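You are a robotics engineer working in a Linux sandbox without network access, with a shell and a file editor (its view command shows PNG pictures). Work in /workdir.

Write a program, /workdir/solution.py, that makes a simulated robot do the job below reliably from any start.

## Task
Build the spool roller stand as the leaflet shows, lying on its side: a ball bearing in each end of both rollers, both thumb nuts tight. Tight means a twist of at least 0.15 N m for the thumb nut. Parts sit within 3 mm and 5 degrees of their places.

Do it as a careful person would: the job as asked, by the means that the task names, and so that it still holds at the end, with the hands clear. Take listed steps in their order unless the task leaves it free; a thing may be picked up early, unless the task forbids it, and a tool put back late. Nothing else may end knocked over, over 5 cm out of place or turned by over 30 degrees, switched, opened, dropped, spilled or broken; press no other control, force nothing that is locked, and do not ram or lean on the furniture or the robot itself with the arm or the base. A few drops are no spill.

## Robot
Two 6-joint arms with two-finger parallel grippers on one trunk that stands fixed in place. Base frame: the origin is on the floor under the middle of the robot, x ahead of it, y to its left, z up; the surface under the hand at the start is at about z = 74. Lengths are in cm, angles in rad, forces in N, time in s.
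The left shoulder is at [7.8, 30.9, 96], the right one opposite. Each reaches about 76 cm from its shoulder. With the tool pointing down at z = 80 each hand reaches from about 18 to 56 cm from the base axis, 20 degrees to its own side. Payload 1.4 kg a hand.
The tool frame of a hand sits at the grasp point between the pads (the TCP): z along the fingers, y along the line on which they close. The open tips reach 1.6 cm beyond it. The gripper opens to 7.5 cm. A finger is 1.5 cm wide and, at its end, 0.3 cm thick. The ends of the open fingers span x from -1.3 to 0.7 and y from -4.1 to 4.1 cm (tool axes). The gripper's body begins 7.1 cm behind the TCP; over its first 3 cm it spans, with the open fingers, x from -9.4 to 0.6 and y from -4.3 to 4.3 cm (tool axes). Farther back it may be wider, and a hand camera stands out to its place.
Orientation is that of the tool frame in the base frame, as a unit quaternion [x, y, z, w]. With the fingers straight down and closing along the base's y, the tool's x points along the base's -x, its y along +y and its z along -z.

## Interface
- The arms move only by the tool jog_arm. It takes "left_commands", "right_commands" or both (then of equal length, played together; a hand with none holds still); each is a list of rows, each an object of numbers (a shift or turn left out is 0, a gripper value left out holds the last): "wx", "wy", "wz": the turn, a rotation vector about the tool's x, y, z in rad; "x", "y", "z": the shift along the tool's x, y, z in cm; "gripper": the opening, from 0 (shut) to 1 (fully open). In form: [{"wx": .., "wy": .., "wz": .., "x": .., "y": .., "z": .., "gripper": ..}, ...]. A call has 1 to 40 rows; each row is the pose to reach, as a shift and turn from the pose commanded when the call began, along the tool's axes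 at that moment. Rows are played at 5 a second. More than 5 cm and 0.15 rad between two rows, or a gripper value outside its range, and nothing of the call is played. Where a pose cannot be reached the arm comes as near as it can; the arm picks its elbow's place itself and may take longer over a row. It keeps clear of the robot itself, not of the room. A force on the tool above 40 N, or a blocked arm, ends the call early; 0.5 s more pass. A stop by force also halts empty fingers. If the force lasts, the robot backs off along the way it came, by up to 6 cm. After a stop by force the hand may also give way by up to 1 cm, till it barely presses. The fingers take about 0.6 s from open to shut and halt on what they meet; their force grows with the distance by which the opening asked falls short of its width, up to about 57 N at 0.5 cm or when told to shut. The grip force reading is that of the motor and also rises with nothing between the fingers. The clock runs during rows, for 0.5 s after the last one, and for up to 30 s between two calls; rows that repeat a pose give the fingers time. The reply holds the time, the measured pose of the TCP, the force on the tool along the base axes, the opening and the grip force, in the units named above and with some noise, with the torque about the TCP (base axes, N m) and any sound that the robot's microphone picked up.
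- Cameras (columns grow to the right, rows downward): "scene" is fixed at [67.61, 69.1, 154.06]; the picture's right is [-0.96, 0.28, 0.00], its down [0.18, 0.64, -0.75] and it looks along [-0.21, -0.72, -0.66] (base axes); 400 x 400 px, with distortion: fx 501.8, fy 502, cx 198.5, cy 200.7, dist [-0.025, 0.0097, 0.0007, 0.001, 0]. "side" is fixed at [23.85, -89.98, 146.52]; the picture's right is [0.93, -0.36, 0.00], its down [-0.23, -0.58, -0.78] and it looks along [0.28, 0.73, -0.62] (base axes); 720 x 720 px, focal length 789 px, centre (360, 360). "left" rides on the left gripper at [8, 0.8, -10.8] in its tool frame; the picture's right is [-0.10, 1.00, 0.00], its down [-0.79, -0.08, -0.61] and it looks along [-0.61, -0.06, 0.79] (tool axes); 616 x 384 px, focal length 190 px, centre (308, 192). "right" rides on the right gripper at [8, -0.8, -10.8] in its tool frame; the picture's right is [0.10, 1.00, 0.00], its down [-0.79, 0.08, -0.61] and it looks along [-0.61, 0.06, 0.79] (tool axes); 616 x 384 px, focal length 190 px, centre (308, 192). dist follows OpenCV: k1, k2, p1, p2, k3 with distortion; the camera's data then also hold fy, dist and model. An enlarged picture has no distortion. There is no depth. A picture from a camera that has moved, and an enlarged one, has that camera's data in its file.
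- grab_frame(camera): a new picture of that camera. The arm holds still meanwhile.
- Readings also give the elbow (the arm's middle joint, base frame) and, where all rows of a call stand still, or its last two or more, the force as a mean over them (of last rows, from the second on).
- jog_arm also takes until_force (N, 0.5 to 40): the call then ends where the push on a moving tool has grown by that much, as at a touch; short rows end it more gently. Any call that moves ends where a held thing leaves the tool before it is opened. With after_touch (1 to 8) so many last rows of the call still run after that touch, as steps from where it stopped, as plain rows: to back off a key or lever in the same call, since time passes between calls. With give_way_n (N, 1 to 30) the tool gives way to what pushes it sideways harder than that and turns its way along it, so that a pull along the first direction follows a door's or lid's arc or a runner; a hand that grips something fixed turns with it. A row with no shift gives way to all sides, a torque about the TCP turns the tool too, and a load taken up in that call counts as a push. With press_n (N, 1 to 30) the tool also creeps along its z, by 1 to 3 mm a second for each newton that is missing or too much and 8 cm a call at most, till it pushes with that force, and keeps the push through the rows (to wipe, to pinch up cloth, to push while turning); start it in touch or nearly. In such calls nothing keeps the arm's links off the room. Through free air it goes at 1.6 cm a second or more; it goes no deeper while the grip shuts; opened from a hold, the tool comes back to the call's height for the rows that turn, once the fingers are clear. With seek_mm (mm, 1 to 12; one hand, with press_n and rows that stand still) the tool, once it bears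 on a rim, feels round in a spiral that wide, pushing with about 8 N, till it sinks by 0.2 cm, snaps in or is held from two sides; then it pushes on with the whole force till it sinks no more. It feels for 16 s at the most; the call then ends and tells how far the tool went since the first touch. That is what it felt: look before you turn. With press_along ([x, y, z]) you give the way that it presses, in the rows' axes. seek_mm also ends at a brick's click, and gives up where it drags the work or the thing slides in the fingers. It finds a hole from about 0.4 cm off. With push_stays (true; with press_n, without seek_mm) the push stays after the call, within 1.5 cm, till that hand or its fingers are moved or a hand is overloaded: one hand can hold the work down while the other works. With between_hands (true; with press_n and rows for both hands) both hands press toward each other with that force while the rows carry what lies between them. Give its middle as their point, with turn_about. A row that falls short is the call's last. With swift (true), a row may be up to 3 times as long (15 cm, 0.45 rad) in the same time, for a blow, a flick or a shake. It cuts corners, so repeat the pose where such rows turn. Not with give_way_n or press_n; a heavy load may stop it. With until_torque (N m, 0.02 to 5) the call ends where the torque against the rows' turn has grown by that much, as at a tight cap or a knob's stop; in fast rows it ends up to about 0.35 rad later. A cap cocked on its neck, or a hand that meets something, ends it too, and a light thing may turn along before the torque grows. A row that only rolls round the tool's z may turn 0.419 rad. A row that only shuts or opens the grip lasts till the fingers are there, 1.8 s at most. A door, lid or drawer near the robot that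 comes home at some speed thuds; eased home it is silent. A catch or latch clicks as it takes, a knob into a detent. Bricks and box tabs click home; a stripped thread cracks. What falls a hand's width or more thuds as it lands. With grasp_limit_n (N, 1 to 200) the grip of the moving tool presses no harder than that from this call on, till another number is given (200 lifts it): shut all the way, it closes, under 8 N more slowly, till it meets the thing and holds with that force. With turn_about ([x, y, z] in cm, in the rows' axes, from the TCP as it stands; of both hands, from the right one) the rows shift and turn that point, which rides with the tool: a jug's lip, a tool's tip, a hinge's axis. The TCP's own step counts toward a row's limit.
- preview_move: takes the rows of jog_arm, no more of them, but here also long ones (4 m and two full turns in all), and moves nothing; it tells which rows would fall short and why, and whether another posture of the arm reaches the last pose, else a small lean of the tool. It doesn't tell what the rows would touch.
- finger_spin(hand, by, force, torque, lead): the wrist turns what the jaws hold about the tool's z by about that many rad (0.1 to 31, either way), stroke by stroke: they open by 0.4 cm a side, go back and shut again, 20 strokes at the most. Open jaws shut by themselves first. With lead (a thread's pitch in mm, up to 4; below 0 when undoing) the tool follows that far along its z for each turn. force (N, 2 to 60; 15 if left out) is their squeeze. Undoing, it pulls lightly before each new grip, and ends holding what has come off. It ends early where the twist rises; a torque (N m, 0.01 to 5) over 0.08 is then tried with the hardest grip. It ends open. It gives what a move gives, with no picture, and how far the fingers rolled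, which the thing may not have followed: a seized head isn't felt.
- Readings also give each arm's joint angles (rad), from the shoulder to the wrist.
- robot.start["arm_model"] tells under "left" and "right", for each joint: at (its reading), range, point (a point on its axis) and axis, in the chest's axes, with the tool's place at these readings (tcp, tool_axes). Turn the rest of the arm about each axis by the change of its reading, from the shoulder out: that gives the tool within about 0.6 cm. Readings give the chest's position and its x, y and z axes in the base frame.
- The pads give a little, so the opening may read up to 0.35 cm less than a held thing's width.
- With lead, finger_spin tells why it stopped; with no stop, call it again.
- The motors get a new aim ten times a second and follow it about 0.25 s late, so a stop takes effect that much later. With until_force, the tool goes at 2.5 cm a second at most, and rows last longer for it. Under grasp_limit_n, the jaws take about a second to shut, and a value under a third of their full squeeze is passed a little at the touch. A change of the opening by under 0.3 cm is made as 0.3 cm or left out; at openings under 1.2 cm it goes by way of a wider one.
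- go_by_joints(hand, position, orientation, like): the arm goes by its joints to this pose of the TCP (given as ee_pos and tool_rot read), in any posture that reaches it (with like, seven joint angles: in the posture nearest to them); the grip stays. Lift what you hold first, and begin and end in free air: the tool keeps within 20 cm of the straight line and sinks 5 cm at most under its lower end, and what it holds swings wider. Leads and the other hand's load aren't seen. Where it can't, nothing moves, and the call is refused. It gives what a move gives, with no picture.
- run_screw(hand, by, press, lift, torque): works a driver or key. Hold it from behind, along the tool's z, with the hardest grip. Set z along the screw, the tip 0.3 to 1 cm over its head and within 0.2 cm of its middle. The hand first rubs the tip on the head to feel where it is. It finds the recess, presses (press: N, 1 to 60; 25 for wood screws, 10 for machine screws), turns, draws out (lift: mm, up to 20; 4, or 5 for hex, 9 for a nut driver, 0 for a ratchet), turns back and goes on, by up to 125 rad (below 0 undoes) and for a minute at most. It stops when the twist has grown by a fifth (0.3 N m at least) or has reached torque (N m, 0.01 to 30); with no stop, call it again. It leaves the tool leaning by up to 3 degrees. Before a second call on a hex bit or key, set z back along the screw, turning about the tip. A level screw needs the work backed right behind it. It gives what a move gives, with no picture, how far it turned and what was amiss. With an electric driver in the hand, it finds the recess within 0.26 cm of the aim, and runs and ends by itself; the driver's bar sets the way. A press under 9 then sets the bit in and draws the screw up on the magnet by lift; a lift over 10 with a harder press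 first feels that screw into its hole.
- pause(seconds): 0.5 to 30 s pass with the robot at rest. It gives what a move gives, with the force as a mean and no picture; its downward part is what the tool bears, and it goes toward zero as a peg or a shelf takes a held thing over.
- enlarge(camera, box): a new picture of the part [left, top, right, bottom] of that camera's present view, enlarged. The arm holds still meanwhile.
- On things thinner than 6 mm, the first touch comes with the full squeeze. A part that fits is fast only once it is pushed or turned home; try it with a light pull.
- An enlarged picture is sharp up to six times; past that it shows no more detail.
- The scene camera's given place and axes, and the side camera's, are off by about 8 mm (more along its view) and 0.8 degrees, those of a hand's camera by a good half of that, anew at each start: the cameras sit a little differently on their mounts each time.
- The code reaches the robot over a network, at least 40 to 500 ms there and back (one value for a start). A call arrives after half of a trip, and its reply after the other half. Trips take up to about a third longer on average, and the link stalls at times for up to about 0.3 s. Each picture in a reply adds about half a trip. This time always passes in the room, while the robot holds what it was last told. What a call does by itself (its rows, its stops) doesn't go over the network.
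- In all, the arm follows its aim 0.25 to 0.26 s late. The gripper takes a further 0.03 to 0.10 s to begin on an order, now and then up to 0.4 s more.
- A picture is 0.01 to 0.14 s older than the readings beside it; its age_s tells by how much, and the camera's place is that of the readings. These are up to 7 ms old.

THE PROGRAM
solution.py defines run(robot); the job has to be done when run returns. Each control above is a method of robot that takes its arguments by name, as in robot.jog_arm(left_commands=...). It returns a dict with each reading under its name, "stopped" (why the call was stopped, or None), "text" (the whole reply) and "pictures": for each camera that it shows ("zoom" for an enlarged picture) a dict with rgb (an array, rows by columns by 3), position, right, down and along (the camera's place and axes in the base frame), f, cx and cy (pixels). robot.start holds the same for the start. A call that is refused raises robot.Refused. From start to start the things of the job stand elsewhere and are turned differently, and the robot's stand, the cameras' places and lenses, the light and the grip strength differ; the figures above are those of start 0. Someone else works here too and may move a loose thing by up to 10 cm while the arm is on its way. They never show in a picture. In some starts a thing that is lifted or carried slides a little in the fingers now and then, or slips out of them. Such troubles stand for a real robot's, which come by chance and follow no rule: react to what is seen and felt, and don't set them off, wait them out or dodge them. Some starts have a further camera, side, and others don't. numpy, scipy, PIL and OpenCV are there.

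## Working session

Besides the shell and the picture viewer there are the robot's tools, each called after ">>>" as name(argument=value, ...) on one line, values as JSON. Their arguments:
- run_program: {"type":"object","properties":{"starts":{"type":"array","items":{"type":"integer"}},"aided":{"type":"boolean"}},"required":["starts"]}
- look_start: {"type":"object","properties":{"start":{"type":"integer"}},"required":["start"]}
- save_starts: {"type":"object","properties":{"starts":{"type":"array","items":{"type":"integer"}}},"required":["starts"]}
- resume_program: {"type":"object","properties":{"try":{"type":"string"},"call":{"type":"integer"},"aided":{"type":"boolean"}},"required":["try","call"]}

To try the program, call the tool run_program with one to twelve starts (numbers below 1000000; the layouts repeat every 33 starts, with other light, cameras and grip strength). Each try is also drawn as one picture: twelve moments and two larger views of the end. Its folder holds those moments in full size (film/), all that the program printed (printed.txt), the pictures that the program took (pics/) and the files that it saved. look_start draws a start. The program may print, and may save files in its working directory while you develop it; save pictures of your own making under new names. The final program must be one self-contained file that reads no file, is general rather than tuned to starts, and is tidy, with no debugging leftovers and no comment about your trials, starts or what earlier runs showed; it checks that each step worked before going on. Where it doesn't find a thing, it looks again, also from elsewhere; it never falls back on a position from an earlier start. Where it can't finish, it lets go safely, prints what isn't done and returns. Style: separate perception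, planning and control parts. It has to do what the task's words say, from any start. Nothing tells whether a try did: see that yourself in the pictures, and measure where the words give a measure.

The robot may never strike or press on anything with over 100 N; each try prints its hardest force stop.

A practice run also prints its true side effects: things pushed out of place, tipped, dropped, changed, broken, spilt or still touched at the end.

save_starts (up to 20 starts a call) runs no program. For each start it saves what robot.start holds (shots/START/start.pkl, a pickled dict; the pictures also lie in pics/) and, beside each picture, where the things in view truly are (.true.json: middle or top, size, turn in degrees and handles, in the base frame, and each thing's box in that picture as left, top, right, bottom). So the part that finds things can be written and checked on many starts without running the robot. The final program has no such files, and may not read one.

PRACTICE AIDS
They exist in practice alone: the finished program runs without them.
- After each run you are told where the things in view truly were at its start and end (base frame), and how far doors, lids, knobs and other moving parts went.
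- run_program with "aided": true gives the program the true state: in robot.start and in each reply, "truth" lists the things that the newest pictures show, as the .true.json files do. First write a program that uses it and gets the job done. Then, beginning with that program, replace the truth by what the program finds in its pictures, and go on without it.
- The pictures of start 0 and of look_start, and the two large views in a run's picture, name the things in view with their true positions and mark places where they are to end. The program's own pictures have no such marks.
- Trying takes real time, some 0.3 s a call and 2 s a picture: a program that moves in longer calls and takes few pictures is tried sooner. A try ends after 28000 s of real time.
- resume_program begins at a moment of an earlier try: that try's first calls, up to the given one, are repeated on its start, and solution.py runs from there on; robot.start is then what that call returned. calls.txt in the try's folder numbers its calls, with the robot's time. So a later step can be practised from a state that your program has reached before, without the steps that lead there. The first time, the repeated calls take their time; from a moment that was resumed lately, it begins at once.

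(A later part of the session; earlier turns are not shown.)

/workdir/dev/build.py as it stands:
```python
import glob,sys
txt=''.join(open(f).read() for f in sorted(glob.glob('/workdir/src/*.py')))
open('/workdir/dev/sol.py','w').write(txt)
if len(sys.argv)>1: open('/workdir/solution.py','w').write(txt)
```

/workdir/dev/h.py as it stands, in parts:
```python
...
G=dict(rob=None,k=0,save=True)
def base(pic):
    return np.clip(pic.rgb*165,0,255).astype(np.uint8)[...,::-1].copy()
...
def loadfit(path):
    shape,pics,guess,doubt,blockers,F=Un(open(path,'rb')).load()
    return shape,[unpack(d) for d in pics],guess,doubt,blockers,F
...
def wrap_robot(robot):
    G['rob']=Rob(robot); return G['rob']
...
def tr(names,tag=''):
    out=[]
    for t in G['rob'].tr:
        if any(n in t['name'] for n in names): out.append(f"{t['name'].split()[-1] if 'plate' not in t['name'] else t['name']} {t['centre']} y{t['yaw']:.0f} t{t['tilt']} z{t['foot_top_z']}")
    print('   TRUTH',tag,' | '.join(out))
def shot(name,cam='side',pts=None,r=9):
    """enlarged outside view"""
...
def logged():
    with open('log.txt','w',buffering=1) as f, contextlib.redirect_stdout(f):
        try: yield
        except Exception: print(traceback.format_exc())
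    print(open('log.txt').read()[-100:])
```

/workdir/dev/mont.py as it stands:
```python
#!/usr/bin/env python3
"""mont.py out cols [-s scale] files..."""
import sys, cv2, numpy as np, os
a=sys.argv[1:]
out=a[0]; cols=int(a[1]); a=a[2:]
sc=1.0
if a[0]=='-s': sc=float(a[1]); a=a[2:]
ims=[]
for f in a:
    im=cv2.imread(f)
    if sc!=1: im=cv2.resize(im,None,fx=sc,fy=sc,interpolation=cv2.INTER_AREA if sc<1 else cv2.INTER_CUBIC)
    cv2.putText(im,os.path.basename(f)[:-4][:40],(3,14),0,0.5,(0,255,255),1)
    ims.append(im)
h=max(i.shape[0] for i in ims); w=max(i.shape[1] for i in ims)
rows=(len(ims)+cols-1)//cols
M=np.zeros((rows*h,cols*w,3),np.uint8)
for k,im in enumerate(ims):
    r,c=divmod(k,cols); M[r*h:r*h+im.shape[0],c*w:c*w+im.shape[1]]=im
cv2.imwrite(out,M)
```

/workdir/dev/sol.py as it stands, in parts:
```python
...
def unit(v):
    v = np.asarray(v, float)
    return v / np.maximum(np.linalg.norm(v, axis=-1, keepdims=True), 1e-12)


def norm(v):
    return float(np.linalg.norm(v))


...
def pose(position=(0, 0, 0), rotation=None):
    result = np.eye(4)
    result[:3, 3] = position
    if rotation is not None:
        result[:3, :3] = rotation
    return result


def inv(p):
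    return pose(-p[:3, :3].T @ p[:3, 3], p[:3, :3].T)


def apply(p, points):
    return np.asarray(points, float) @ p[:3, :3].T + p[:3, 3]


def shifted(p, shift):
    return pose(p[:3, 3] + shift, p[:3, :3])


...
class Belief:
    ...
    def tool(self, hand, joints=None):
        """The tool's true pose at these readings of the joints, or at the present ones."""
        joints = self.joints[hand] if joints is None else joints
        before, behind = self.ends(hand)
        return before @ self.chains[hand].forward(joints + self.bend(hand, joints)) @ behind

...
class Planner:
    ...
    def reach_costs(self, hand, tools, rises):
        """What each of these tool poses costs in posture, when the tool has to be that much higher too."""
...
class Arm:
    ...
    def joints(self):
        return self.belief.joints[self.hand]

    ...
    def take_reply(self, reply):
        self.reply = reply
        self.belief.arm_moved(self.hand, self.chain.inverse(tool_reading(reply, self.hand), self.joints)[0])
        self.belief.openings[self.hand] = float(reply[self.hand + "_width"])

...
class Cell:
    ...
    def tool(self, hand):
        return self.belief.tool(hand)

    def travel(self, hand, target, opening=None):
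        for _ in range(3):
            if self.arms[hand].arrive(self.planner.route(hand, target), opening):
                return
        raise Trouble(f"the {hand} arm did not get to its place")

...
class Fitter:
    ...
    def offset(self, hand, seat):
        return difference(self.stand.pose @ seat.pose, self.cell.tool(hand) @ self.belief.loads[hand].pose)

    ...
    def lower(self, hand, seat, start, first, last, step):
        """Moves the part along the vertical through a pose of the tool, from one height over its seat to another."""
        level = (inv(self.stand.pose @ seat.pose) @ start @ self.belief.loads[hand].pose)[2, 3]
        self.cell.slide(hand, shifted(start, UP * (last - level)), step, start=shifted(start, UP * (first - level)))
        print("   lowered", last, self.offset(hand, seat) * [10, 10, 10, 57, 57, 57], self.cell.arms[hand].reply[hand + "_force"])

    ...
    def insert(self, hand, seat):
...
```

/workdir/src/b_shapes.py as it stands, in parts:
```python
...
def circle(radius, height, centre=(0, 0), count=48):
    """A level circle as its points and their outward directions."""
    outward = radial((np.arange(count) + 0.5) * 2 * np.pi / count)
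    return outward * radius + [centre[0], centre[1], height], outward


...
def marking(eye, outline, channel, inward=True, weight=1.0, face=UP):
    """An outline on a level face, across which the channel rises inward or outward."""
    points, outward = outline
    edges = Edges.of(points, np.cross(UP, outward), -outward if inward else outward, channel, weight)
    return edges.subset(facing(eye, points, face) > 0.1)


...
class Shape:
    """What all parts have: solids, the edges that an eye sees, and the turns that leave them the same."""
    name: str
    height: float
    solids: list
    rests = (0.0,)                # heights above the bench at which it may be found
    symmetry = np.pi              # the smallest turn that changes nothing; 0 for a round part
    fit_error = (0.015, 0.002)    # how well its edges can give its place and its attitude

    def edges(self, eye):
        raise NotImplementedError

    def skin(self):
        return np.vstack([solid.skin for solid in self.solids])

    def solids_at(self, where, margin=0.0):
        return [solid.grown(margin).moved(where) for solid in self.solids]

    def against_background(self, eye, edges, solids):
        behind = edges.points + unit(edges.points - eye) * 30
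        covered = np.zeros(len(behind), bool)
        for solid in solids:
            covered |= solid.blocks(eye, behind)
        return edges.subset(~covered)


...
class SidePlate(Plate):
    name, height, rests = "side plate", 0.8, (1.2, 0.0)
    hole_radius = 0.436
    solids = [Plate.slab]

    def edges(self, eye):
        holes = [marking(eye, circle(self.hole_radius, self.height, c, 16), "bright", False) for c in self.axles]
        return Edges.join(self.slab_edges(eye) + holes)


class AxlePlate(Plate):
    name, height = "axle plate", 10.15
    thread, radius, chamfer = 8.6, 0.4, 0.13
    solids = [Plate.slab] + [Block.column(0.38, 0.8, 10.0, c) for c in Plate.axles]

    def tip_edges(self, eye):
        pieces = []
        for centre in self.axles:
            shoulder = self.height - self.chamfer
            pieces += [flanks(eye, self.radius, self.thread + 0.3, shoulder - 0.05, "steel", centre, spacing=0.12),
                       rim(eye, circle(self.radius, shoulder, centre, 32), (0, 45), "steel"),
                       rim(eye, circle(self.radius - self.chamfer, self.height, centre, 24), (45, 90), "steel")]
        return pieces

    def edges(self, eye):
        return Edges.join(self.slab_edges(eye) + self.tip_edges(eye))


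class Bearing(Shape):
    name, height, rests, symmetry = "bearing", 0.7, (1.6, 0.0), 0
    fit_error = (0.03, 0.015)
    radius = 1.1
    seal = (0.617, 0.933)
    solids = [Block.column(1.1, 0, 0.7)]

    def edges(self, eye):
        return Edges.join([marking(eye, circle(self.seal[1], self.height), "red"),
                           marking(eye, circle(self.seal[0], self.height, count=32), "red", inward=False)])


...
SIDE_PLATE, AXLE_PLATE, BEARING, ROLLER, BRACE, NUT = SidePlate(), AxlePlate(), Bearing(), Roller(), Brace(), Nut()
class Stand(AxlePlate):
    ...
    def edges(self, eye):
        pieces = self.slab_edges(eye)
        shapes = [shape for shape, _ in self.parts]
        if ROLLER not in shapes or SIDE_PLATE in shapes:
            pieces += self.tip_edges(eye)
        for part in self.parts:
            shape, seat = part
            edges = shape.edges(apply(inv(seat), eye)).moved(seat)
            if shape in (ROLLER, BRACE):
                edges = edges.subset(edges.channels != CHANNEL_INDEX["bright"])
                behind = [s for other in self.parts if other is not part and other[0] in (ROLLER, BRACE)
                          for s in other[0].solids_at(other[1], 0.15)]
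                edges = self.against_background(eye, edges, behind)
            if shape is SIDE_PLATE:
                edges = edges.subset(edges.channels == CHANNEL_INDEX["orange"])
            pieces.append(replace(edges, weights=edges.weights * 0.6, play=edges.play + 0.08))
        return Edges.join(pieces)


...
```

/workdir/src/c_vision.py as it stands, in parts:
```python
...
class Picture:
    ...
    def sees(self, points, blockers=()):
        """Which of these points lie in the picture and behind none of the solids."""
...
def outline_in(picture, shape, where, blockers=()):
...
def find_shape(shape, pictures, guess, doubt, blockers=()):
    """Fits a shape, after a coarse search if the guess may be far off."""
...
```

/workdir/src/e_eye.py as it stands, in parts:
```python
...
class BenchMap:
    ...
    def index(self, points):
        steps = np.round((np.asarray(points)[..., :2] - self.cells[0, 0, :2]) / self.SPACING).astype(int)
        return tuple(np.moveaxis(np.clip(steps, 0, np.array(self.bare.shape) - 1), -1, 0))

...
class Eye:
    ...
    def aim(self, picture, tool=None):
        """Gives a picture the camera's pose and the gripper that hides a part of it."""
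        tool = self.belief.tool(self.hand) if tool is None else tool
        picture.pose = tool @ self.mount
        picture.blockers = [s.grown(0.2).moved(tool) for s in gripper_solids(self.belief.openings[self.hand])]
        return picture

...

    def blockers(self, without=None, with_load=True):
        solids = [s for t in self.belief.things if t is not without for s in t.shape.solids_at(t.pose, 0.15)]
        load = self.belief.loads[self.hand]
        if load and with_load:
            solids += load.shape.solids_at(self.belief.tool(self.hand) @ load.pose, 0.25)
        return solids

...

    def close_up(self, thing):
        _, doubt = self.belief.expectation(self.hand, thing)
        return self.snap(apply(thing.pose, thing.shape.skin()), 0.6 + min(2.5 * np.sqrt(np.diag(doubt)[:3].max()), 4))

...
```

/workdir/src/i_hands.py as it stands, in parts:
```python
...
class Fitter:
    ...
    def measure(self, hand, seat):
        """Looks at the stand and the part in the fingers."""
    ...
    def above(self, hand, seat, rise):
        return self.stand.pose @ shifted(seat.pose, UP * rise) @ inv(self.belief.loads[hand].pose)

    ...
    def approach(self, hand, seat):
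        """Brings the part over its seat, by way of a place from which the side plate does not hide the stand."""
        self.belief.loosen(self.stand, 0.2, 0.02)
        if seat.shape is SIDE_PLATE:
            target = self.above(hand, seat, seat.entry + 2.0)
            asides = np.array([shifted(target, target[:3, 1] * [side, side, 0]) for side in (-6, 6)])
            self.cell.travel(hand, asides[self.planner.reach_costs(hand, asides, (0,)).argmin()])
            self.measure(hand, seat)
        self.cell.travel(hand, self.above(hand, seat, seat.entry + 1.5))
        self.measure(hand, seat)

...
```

View /workdir/view/x.png

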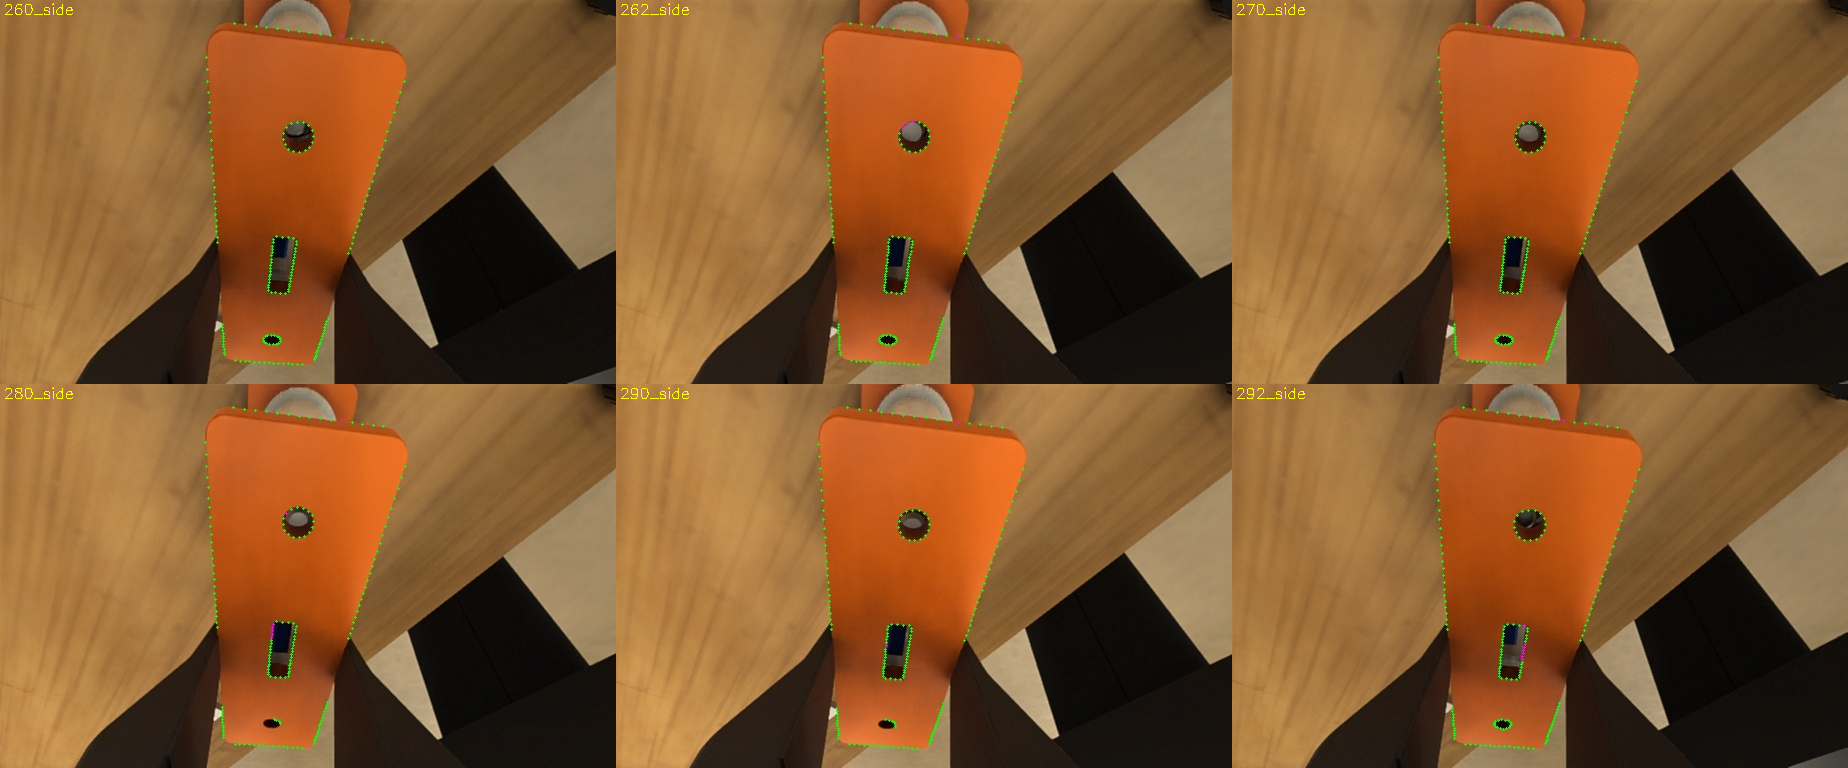

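```bash
cd /workdir && cat > dev/t8.py <<'EOF'
import sys; sys.path.insert(0,'/workdir/dev')
import h as H, sol as S, numpy as np, cv2
ims=[]
for k in (251,255):
    shape,pics,guess,doubt,blockers,F=H.loadfit(f'/workdir/runs/020_start10/f/{k}.pkl')
    P=pics[0]
    im=H.base(P); o=S.outline_in(P,shape,F.pose,blockers)
    x0,y0=(220,0)
    z=5; im=cv2.resize(im[y0:y0+190,x0:x0+190],None,fx=z,fy=z,interpolation=cv2.INTER_CUBIC)
    for p in o.pixels: cv2.circle(im,tuple(int(v) for v in np.round((p-[x0,y0]+.5)*z-.5)),1,(0,255,0),-1)
    ims.append(im); print(o.scale)
cv2.imwrite('/workdir/view/x.png',np.hstack(ims))
EOF
python3 dev/t8.py
```

```text
20.706768932765016
21.937230318970755
```

View /workdir/view/x.png

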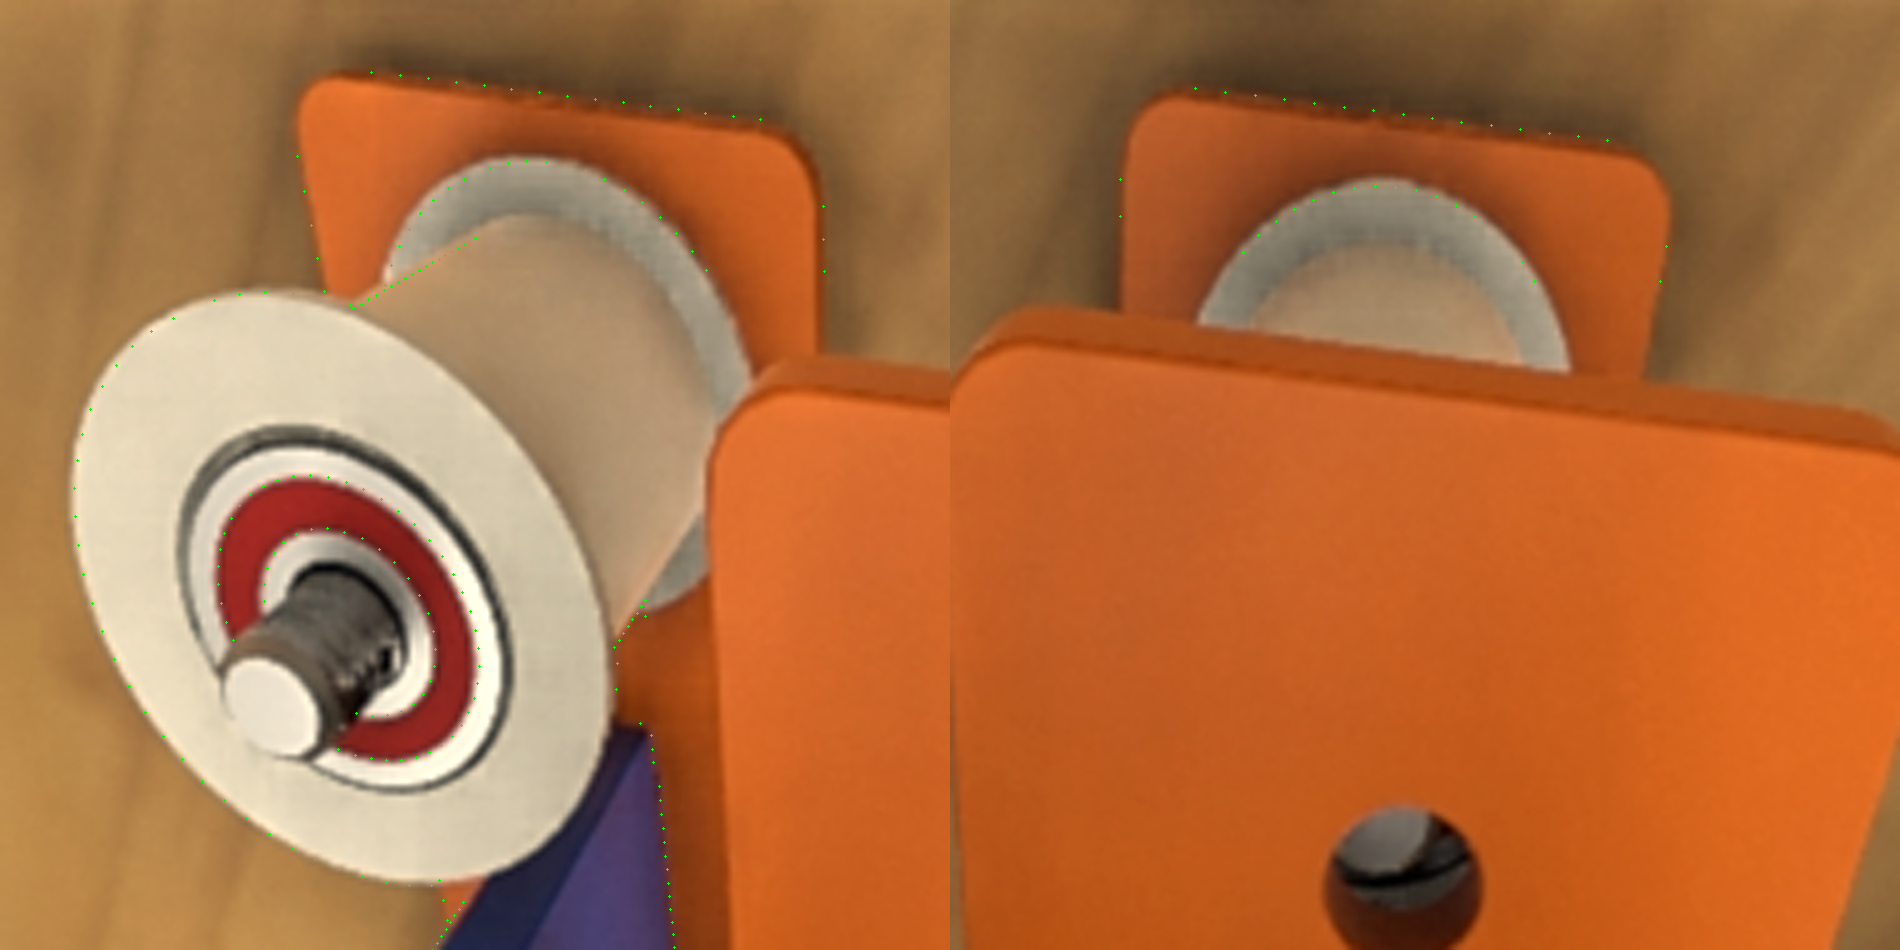

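```bash
cd /workdir && python3 - <<'EOF'
p='src/b_shapes.py'; s=open(p).read()
s=s.replace('''weights=edges.weights * 0.6, play=edges.play + 0.08''','''weights=edges.weights * 0.03, play=edges.play + 0.08''')
s=s.replace('''        if ROLLER not in shapes or SIDE_PLATE in shapes:
            pieces += self.tip_edges(eye)
''','''        if ROLLER not in shapes or SIDE_PLATE in shapes:
            pieces += self.tip_edges(eye)
        else:
            pieces += [marking(eye, circle(self.flat, self.height, centre, 24), "bright") for centre in self.axles]
''')
s=s.replace('''    thread, radius, chamfer = 8.6, 0.4, 0.13
''','''    thread, radius, chamfer, flat = 8.6, 0.4, 0.13, 0.29
''')
open(p,'w').write(s)
EOF
python3 dev/build.py; cat > dev/t8.py <<'EOF'
import sys; sys.path.insert(0,'/workdir/dev')
import h as H, sol as S, numpy as np, cv2
ims=[]
shape,pics,guess,doubt,blockers,F=H.loadfit(f'/workdir/runs/020_start10/f/251.pkl')
F=S.find_shape(shape,pics,guess,doubt,blockers)
P=pics[0]
for (x0,y0) in ((230,70),(270,230)):
    im=H.base(P); o=S.outline_in(P,shape,F.pose,blockers)
    z=8; im=cv2.resize(im[y0:y0+100,x0:x0+100],None,fx=z,fy=z,interpolation=cv2.INTER_CUBIC)
    for p in o.pixels: cv2.circle(im,tuple(int(v) for v in np.round((p-[x0,y0]+.5)*z-.5)),2,(0,255,0),-1)
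    ims.append(im)
cv2.imwrite('/workdir/view/x.png',np.hstack(ims))
for k in (253,255,257,259,261,263):
    shape,pics,guess,doubt,blockers,F=H.loadfit(f'/workdir/runs/020_start10/f/{k}.pkl')
    F=S.find_shape(shape,pics,guess,doubt,blockers)
EOF
cd /tmp && python3 - <<'EOF'
import sys; sys.path.insert(0,'/workdir/dev')
import h as H
class R: n=0
H.G.update(rob=R(),save=False)
exec(open('/workdir/dev/t8.py').read())
EOF
```

```text
   fit   1 [0] axle plate 554/652 at [35.23 -3.39 74.02] d [-0.22 -0.21  0.02] [-0.35  0.17  0.58] sd [0.38 0.4  0.17]
   fit   2 [0] axle plate  56/ 58 at [35.37 -3.38 74.02] d [-0.03 -0.09  0.02] [-0.1   0.03 -0.11] sd [0.18 0.2  0.13]
   fit   3 [0] axle plate  48/ 50 at [35.47 -3.37 74.03] d [-0.01  0.02  0.03] [ 0.04  0.02 -0.05] sd [0.1  0.12 0.1 ]
   fit   4 [0] axle plate  52/ 52 at [35.44 -3.4  74.  ] d [-0.02 -0.02  0.  ] [-0.03  0.03 -0.08] sd [0.09 0.1  0.09]
   fit   5 [0] axle plate  49/ 51 at [35.45 -3.41 74.01] d [-0.02 -0.01  0.01] [-0.02  0.04 -0.08] sd [0.08 0.09 0.09]
   fit   6 [0] axle plate  50/ 50 at [35.46 -3.39 74.01] d [-0.06  0.01  0.01] [ 0.02  0.07 -0.01] sd [0.08 0.09 0.09]
   fit   7 [0] axle plate  52/ 52 at [35.47 -3.5  73.98] d [ 0.03 -0.03 -0.02] [-0.06  0.01 -0.22] sd [0.22 0.25 0.16]
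```

View /workdir/view/x.png

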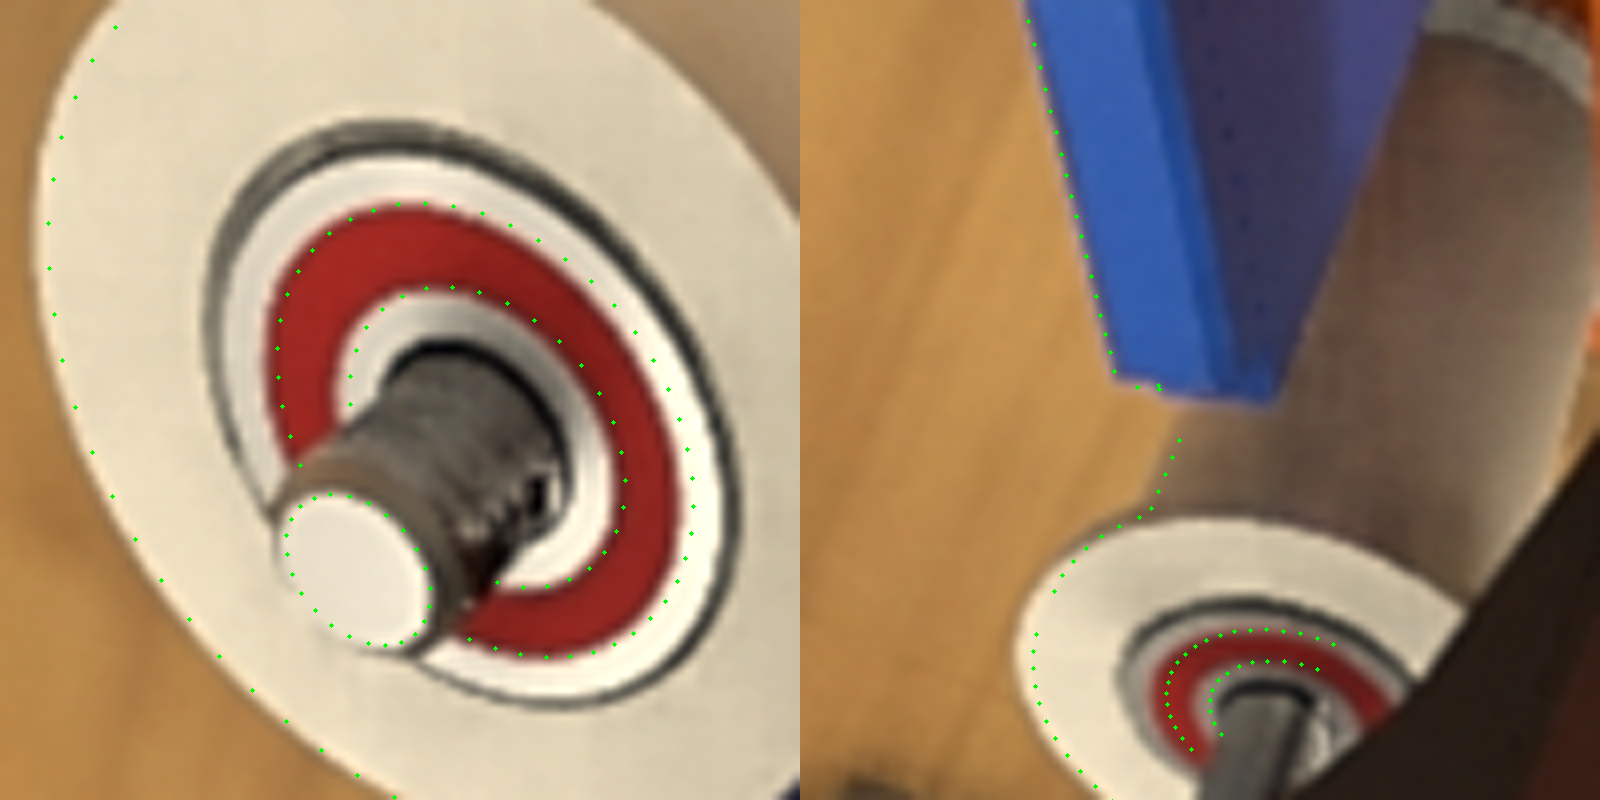

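```bash
cd /workdir && python3 - <<'EOF'
p='src/b_shapes.py'; s=open(p).read()
s=s.replace('''            pieces.append(replace(edges, weights=edges.weights * 0.03, play=edges.play + 0.08))''','''            pieces.append(replace(edges, weights=edges.weights * (0.014 / shape.play) ** 2, play=edges.play + shape.play))''')
s=s.replace('''chamfer, flat = 8.6, 0.4, 0.13, 0.29''','''chamfer, flat = 8.6, 0.4, 0.13, 0.305''')
s=s.replace('''    fit_error = (0.015, 0.002)    # how well''','''    play = 0.08                   # how far it may be out of place on the stand
    fit_error = (0.015, 0.002)    # how well''')
s=s.replace('''    name, height, rests, symmetry = "bearing", 0.7, (1.6, 0.0), 0
''','''    name, height, rests, symmetry, play = "bearing", 0.7, (1.6, 0.0), 0, 0.03
''')
s=s.replace('''    name, height, rests = "side plate", 0.8, (1.2, 0.0)
''','''    name, height, rests, play = "side plate", 0.8, (1.2, 0.0), 0.04
''')
open(p,'w').write(s)
p='src/e_eye.py'; s=open(p).read()
old=s[s.index('    def blockers(self'):s.index('    def close_up(self')]
new='''    def blockers(self, without=None, with_load=True, tool=None):
        solids = [s for t in self.belief.things if t is not without for s in t.shape.solids_at(t.pose, 0.15)]
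        load = self.belief.loads[self.hand]
        if load and with_load:
            solids += load.shape.solids_at((self.belief.tool(self.hand) if tool is None else tool) @ load.pose, 0.25)
        return solids

    def share_in_view(self, thing, tool=None):
        """How much of the thing's outline neither the picture's border nor anything else cuts off."""
        frame = self.aim(self.frame, tool)
        edges = thing.shape.edges(apply(inv(thing.pose), frame.pose[:3, 3]))
        seen = frame.sees(apply(thing.pose, edges.points), self.blockers(thing, tool=tool))
        return float(seen @ edges.weights / max(edges.weights.sum(), 1e-9))

'''
s=s.replace(old,new)
open(p,'w').write(s)
p='src/i_hands.py'; s=open(p).read()
old=s[s.index("            asides = np.array"):s.index("            self.measure(hand, seat)\n        self.cell.travel(hand, self.above(hand, seat, seat.entry + 1.5))")]
new='''            ahead, aside = unit(target[:3, :2].T * [1, 1, 0]) * [[-1], [1]]
            views = np.array([shifted(target, ahead * a + aside * b) for a in (0, 2, 4) for b in (-8, -6.5, 6.5, 8)])
            costs = 0.1 * self.planner.reach_costs(hand, views, (0,)) + 0.01 * np.linalg.norm(views - target, axis=(1, 2))
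            costs -= [self.cell.eyes[hand].share_in_view(self.stand, view) for view in views]
            print(costs)
            self.cell.travel(hand, views[costs.argmin()])
'''
s=s.replace(old,new)
open(p,'w').write(s)
EOF
python3 dev/build.py
```

```text
(no output)
```

>>> resume_program(try="017_start10", call=375, aided=true)

```text
start 10: the program ran to its end; ended at 753 s after 46 calls; force stops 0; side effects: sr nut0 is still touched; picture: runs/021_start10/film.png
truly, at the start (base frame, cm): axle plate middle [35.2, -3.2, 79.0], turned -61.0 degrees; ball bearing middle [34.7, 32.8, 75.9], turned -97.0 degrees; flanged roller middle [53.5, 11.5, 77.7], turned 169.0 degrees; ball bearing middle [33.4, 22.5, 75.9], turned -97.0 degrees; ball bearing middle [34.0, 27.6, 75.9], turned -97.0 degrees; flanged roller middle [44.8, 36.3, 77.7], turned 14.0 degrees; ball bearing middle [32.8, 17.3, 75.9], turned -97.0 degrees; cross brace middle [54.9, -34.5, 79.0], turned -63.0 degrees; side plate middle [52.1, -19.4, 75.6], turned -88.0 degrees; thumb nut middle [38.3, -20.4, 74.7], turned -29.0 degrees; thumb nut middle [27.4, -18.7, 74.7], turned 50.0 degrees; peg board middle [33.7, 25.1, 75.1], turned -97.0 degrees; plate rest middle [52.1, -19.4, 74.6], turned -88.0 degrees; brace holder middle [54.9, -34.5, 74.6], turned -63.0 degrees
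truly, at the end (base frame, cm): axle plate middle [35.4, -3.5, 79.0], turned -61.0 degrees; flanged roller middle [37.9, -8.1, 78.7], turned 134.0 degrees; ball bearing middle [37.9, -8.1, 82.1], turned -167.0 degrees; ball bearing middle [32.9, 1.0, 82.1], turned -137.0 degrees; flanged roller middle [32.9, 1.0, 78.7], turned -47.0 degrees; cross brace middle [35.4, -3.5, 78.6], turned -61.0 degrees; side plate middle [35.4, -3.5, 82.9], turned -61.0 degrees; thumb nut middle [38.0, -8.1, 85.2], turned -1.0 degrees; thumb nut middle [27.4, -18.7, 74.7], turned 50.0 degrees; plate rest middle [52.1, -19.4, 74.6], turned -88.0 degrees; peg board middle [34.0, 25.1, 75.1], turned -97.0 degrees; brace holder middle [55.0, -34.5, 74.6], turned -63.0 degrees; leaflet middle [73.0, 1.8, 87.3], turned -77.0 degrees
84.5, 86.0] | nut [27.4, -18.7, 74.7] y50 t0 z[74.0, 75.4]
== checkpoint nut call 421 t=751.6 cpu=6
```

```bash
cd /workdir && cat runs/021_start10/log.txt | cut -c1-200 | grep -v "side plate 1"
```

```text
   plan side plate 0.51 right 10
   fit 247 [379] side plate 215/216 at [ 52.12 -19.44  75.15] d [-0.02 -0.01 -0.02] [ 0.   -0.53  0.01] sd [0.3  0.29 0.18]
   fit 248 [382] side plate 213/216 at [ 52.1  -19.4   75.17] d [ 0.03 -0.03 -0.  ] [ 0.08 -0.16 -0.03] sd [0.15 0.13 0.11]
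   pick miss [-0.51  0.24 -0.09  0.21  0.08 -0.09]
   width 4.9 54.6
   place cost 0.24354483569079544
[-0.73 -0.4  -0.71 -0.78 -0.74 -0.53 -0.7  -0.69 -0.65 -0.42 -0.49 -0.48]
   fit 251 [389] axle plate 965/1139 at [35.3  -3.35 73.91] d [-0.22 -0.13 -0.09] [-0.48  0.01  0.17] sd [0.39 0.4  0.18]
   offset [  3.44 -80.82  34.07  -0.02  -0.36  -0.33] [ 2.36 -2.09  1.32 -4.71  9.51  8.03]
   fit 253 [392] axle plate  59/ 60 at [35.36 -3.38 74.03] d [ 0.01 -0.17  0.03] [-0.19 -0.05 -0.06] sd [0.2  0.22 0.14]
   offset [-0.45  1.13 32.94  0.27  0.31  0.37] [ 2.58  1.42  4.92 -9.65 10.49 13.72]
   fit 255 [395] axle plate  53/ 55 at [35.49 -3.3  74.02] d [0.   0.01 0.02] [ 0.02 -0.01  0.01] sd [0.1  0.12 0.1 ]
   offset [ 0.09 -0.14 20.12  0.04 -0.05  0.15] [ 0.95  0.27  5.76 -9.49  6.23  8.48]
   lowered 0.9000000000000004 [ 0.02 -0.12  9.52  0.03 -0.05  0.15] [-0.2, 0.6, 1.2]
   lowered -0.1 [-0.05  0.14  0.01  0.02 -0.05  0.15] [-0.3, -0.1, 1.1]
   fit 257 [399] axle plate 142/148 at [35.45 -3.31 73.87] d [-0.01 -0.03 -0.13] [-0.18  0.02  0.03] sd [0.23 0.27 0.17]
   offset [-0.04  0.17  1.19 -0.1  -0.03  0.1 ] [ 0.95  0.27  5.76 -9.49  6.23  8.48]
   fit 258 [403] axle plate 202/226 at [35.58 -3.39 74.08] d [0.13 0.   0.08] [ 0.04  0.25 -0.15] sd [0.37 0.39 0.16]
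   TRUTH  axle plate [35.4, -3.5, 79.0] y-61 t0 z[74.0, 84.1] | side plate [35.4, -3.5, 82.9] y-61 t0 z[82.5, 83.3]
== checkpoint plate call 405 t=721.6 cpu=4
1.1020846861796354 right
   fit 260 [407] thumb nut   74/ 86 at [ 38.22 -20.42  74.01] d [-0.06 -0.06  0.01] [-0.43  0.12  0.  ] sd [0.28 0.28 0.13]
   fit 261 [410] thumb nut   64/ 86 at [ 38.24 -20.43  73.98] d [-0.01 -0.03 -0.02] [-0.25  0.08 -0.01] sd [0.14 0.14 0.09]
   pick miss [ 0.31  0.4  -0.83 -0.33 -0.19  0.27]
   width 2.62 55.2
   fit 262 [414] thumb nut   42/ 55 at [ 38.25 -20.34  76.63] d [-0.02 -0.01  0.11] [-0.9   0.88  0.  ] sd [0.22 0.22 0.3 ]
   place cost 0.0020828237482105583
   fit 263 [417] thumb nut   42/ 55 at [38.09 -8.04 85.7 ] d [ 0.  0. -0.] [ 0.11 -0.05  0.  ] sd [0.22 0.22 0.3 ]
   fit 264 [417] axle plate 318/336 at [35.31 -3.45 73.93] d [-0.14 -0.23 -0.07] [-0.06 -0.16 -0.06] sd [0.34 0.34 0.15]
   offset [ 2.93 -0.48 24.47  0.38  0.01  0.11] [ 3.16  3.01  4.66 -7.77 11.05 10.  ]
   fit 265 [420] thumb nut   44/ 55 at [37.87 -7.94 84.53] d [ 0.  0. -0.] [ 0.1  -0.03  0.  ] sd [0.22 0.22 0.3 ]
   fit 266 [420] axle plate 320/342 at [35.31 -3.42 73.98] d [-0.01 -0.05 -0.02] [-0.06 -0.1   0.08] sd [0.1  0.11 0.07]
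   offset [ 0.79  0.23 12.41 -0.07 -0.07  0.17] [  1.29  -1.24  10.58 -11.7    7.46  12.17]
   TRUTH  axle plate [35.4, -3.5, 79.0] y-61 t0 z[74.0, 84.1] | nut [38.0, -8.1, 85.2] y-1 t1 z[84.5, 86.0] | nut [27.4, -18.7, 74.7] y50 t0 z[74.0, 75.4]
== checkpoint nut call 421 t=751.6 cpu=6
```

```bash
cd /workdir && cat > solution.py <<'EOF'
import sys,os,pickle; sys.path.insert(0,'/workdir/dev')
import h as H, sol as S, numpy as np
def run(robot):
  with H.logged():
    rob=H.wrap_robot(robot); cell,F,seat,hand=H.load('/workdir/runs/021_start10/ck_nut.pkl'); b=cell.belief; stand=F.stand
    arm=cell.arms[hand]; print(arm.joints)
    P=S.apply(stand.pose@seat.pose,[0,0,0])
    def st(tag):
        r=arm.reply; print(tag,'J6 %.2f'%arm.joints[5],'F',r[hand+'_force'],'M',r[hand+'_moment'],'w',arm.width, 'tool',(cell.tool(hand)[:3,3]-P))
        H.shot(tag,pts=P,r=5); H.tr(['nut','axle'])
    start,level=cell.tool(hand),F.offset(hand,seat)[2]
    F.lower(hand,seat,start,level,seat.entry-0.45,0.14); st('touch')
    for k in range(8):
        arm.take_reply(rob.finger_spin(hand=hand,by=6.3,force=15,torque=0.3,lead=1.25)); st('spin%d'%k)
EOF
```

```text
(no output)
```

>>> resume_program(try="021_start10", call=421, aided=true)

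```text
start 10: the program ran to its end; ended at 895 s after 19 calls; force stops 0; side effects: sr nut0 is still touched; picture: runs/022_start10/film.png
truly, at the start (base frame, cm): axle plate middle [35.2, -3.2, 79.0], turned -61.0 degrees; ball bearing middle [34.7, 32.8, 75.9], turned -97.0 degrees; flanged roller middle [53.5, 11.5, 77.7], turned 169.0 degrees; ball bearing middle [33.4, 22.5, 75.9], turned -97.0 degrees; ball bearing middle [34.0, 27.6, 75.9], turned -97.0 degrees; flanged roller middle [44.8, 36.3, 77.7], turned 14.0 degrees; ball bearing middle [32.8, 17.3, 75.9], turned -97.0 degrees; cross brace middle [54.9, -34.5, 79.0], turned -63.0 degrees; side plate middle [52.1, -19.4, 75.6], turned -88.0 degrees; thumb nut middle [38.3, -20.4, 74.7], turned -29.0 degrees; thumb nut middle [27.4, -18.7, 74.7], turned 50.0 degrees; peg board middle [33.7, 25.1, 75.1], turned -97.0 degrees; plate rest middle [52.1, -19.4, 74.6], turned -88.0 degrees; brace holder middle [54.9, -34.5, 74.6], turned -63.0 degrees
truly, at the end (base frame, cm): axle plate middle [39.4, -13.8, 79.0], turned 122.0 degrees; flanged roller middle [36.6, -9.4, 78.7], turned -43.0 degrees; ball bearing middle [36.7, -9.4, 82.1], turned 17.0 degrees; ball bearing middle [42.2, -18.2, 82.1], turned 48.0 degrees; flanged roller middle [42.2, -18.2, 78.7], turned 137.0 degrees; cross brace middle [39.4, -13.8, 78.6], turned 122.0 degrees; side plate middle [39.4, -13.8, 82.9], turned 122.0 degrees; thumb nut middle [36.7, -9.4, 84.5], turned 135.0 degrees; thumb nut middle [27.4, -18.7, 74.7], turned 50.0 degrees; plate rest middle [52.1, -20.3, 74.6], turned -83.0 degrees; peg board middle [34.0, 25.1, 75.1], turned -97.0 degrees; brace holder middle [55.0,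 -34.5, 74.6], turned -63.0 degrees; leaflet middle [73.0, 1.8, 87.3], turned -77.0 degrees
84.1] | nut [36.7, -9.4, 84.5] y135 t0 z[83.8, 85.2] | nut [27.4, -18.7, 74.7] y50 t0 z[74.0, 75.4]
```

```bash
cd /workdir && cat runs/022_start10/log.txt | cut -c1-500; python3 dev/mont.py view/x.png 5 -s 0.5 runs/022_start10/f/*
```

```text
[ 0.62  0.62  1.46  0.99  1.54 -0.11]
   lowered 0.39999999999999963 [ 0.11 -1.17  7.35 -0.5  -0.26 -0.08] [4.4, 3.5, 12.6]
touch J6 -0.11 F [4.4, 3.5, 12.6] M [-0.2, 0.16, -0.04] w 2.62 tool [ 0.   -0.1   2.56]
   TRUTH  axle plate [35.4, -3.5, 79.1] y-61 t1 z[74.0, 84.2] | nut [37.9, -8.1, 84.8] y-1 t1 z[84.0, 85.5] | nut [27.4, -18.7, 74.7] y50 t0 z[74.0, 75.4]
   [425] finger_spin: fingers rolled: 6.301 | strokes: 4
spin0 J6 -0.10 F [0.2, 0.3, 0.9] M [0.02, -0.01, 0.02] w 6.22 tool [ 0.08 -0.64  2.84]
   TRUTH  axle plate [43.5, -8.0, 79.0] y-177 t0 z[74.0, 84.1] | nut [38.3, -8.2, 84.7] y10 t0 z[84.0, 85.4] | nut [27.4, -18.7, 74.7] y50 t0 z[74.0, 75.4]
   [427] finger_spin: fingers rolled: 6.301 | strokes: 7
spin1 J6 1.05 F [2.3, 1.5, -0.1] M [0.01, -0.05, 0.05] w 4.32 tool [-1.49 -0.5   3.15]
   TRUTH  axle plate [41.3, -11.1, 79.0] y153 t0 z[74.0, 84.1] | nut [36.7, -8.7, 84.5] y-32 t0 z[83.8, 85.2] | nut [27.4, -18.7, 74.7] y50 t0 z[74.0, 75.4]
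   [429] finger_spin: fingers rolled: 3.665 | strokes: 2 | stopped: the grip shut on nothing
   [429] finger_spin STOPPED: the grip shut on nothing
spin2 J6 -1.41 F [-1.5, -1.9, 1.8] M [0.01, 0.04, 0.02] w 0.0 tool [-1.42 -0.69  3.46]
   TRUTH  axle plate [39.4, -13.8, 79.0] y122 t0 z[74.0, 84.1] | nut [36.7, -9.4, 84.5] y135 t0 z[83.8, 85.2] | nut [27.4, -18.7, 74.7] y50 t0 z[74.0, 75.4]
   [431] finger_spin: fingers rolled: 0.0 | strokes: 0 | stopped: the jaws are shut, and hold nothing
   [431] finger_spin STOPPED: the jaws are shut, and hold nothing
spin3 J6 -1.41 F [-1.7, -1.5, 1.9] M [0.03, 0.02, 0.03] w 0.0 tool [-1.41 -0.69  3.46]
   TRUTH  axle plate [39.4, -13.8, 79.0] y122 t0 z[74.0, 84.1] | nut [36.7, -9.4, 84.5] y135 t0 z[83.8, 85.2] | nut [27.4, -18.7, 74.7] y50 t0 z[74.0, 75.4]
   [433] finger_spin: fingers rolled: 0.0 | strokes: 0 | stopped: the jaws are shut, and hold nothing
   [433] finger_spin STOPPED: the jaws are shut, and hold nothing
spin4 J6 -1.41 F [-2.5, -1.5, 1.7] M [0.01, 0.03, 0.01] w 0.0 tool [-1.4  -0.68  3.46]
   TRUTH  axle plate [39.4, -13.8, 79.0] y122 t0 z[74.0, 84.1] | nut [36.7, -9.4, 84.5] y135 t0 z[83.8, 85.2] | nut [27.4, -18.7, 74.7] y50 t0 z[74.0, 75.4]
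   [435] finger_spin: fingers rolled: 0.0 | strokes: 0 | stopped: the jaws are shut, and hold nothing
   [435] finger_spin STOPPED: the jaws are shut, and hold nothing
spin5 J6 -1.41 F [-1.4, -1.0, 2.7] M [0.05, 0.01, 0.01] w 0.0 tool [-1.4  -0.68  3.46]
   TRUTH  axle plate [39.4, -13.8, 79.0] y122 t0 z[74.0, 84.1] | nut [36.7, -9.4, 84.5] y135 t0 z[83.8, 85.2] | nut [27.4, -18.7, 74.7] y50 t0 z[74.0, 75.4]
   [437] finger_spin: fingers rolled: 0.0 | strokes: 0 | stopped: the jaws are shut, and hold nothing
   [437] finger_spin STOPPED: the jaws are shut, and hold nothing
spin6 J6 -1.41 F [-1.8, -1.5, 1.0] M [0.03, 0.0, 0.02] w 0.0 tool [-1.39 -0.68  3.46]
   TRUTH  axle plate [39.4, -13.8, 79.0] y122 t0 z[74.0, 84.1] | nut [36.7, -9.4, 84.5] y135 t0 z[83.8, 85.2] | nut [27.4, -18.7, 74.7] y50 t0 z[74.0, 75.4]
   [439] finger_spin: fingers rolled: 0.0 | strokes: 0 | stopped: the jaws are shut, and hold nothing
   [439] finger_spin STOPPED: the jaws are shut, and hold nothing
spin7 J6 -1.41 F [-1.2, -1.6, 1.6] M [0.04, 0.02, 0.01] w 0.0 tool [-1.39 -0.68  3.46]
   TRUTH  axle plate [39.4, -13.8, 79.0] y122 t0 z[74.0, 84.1] | nut [36.7, -9.4, 84.5] y135 t0 z[83.8, 85.2] | nut [27.4, -18.7, 74.7] y50 t0 z[74.0, 75.4]
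```

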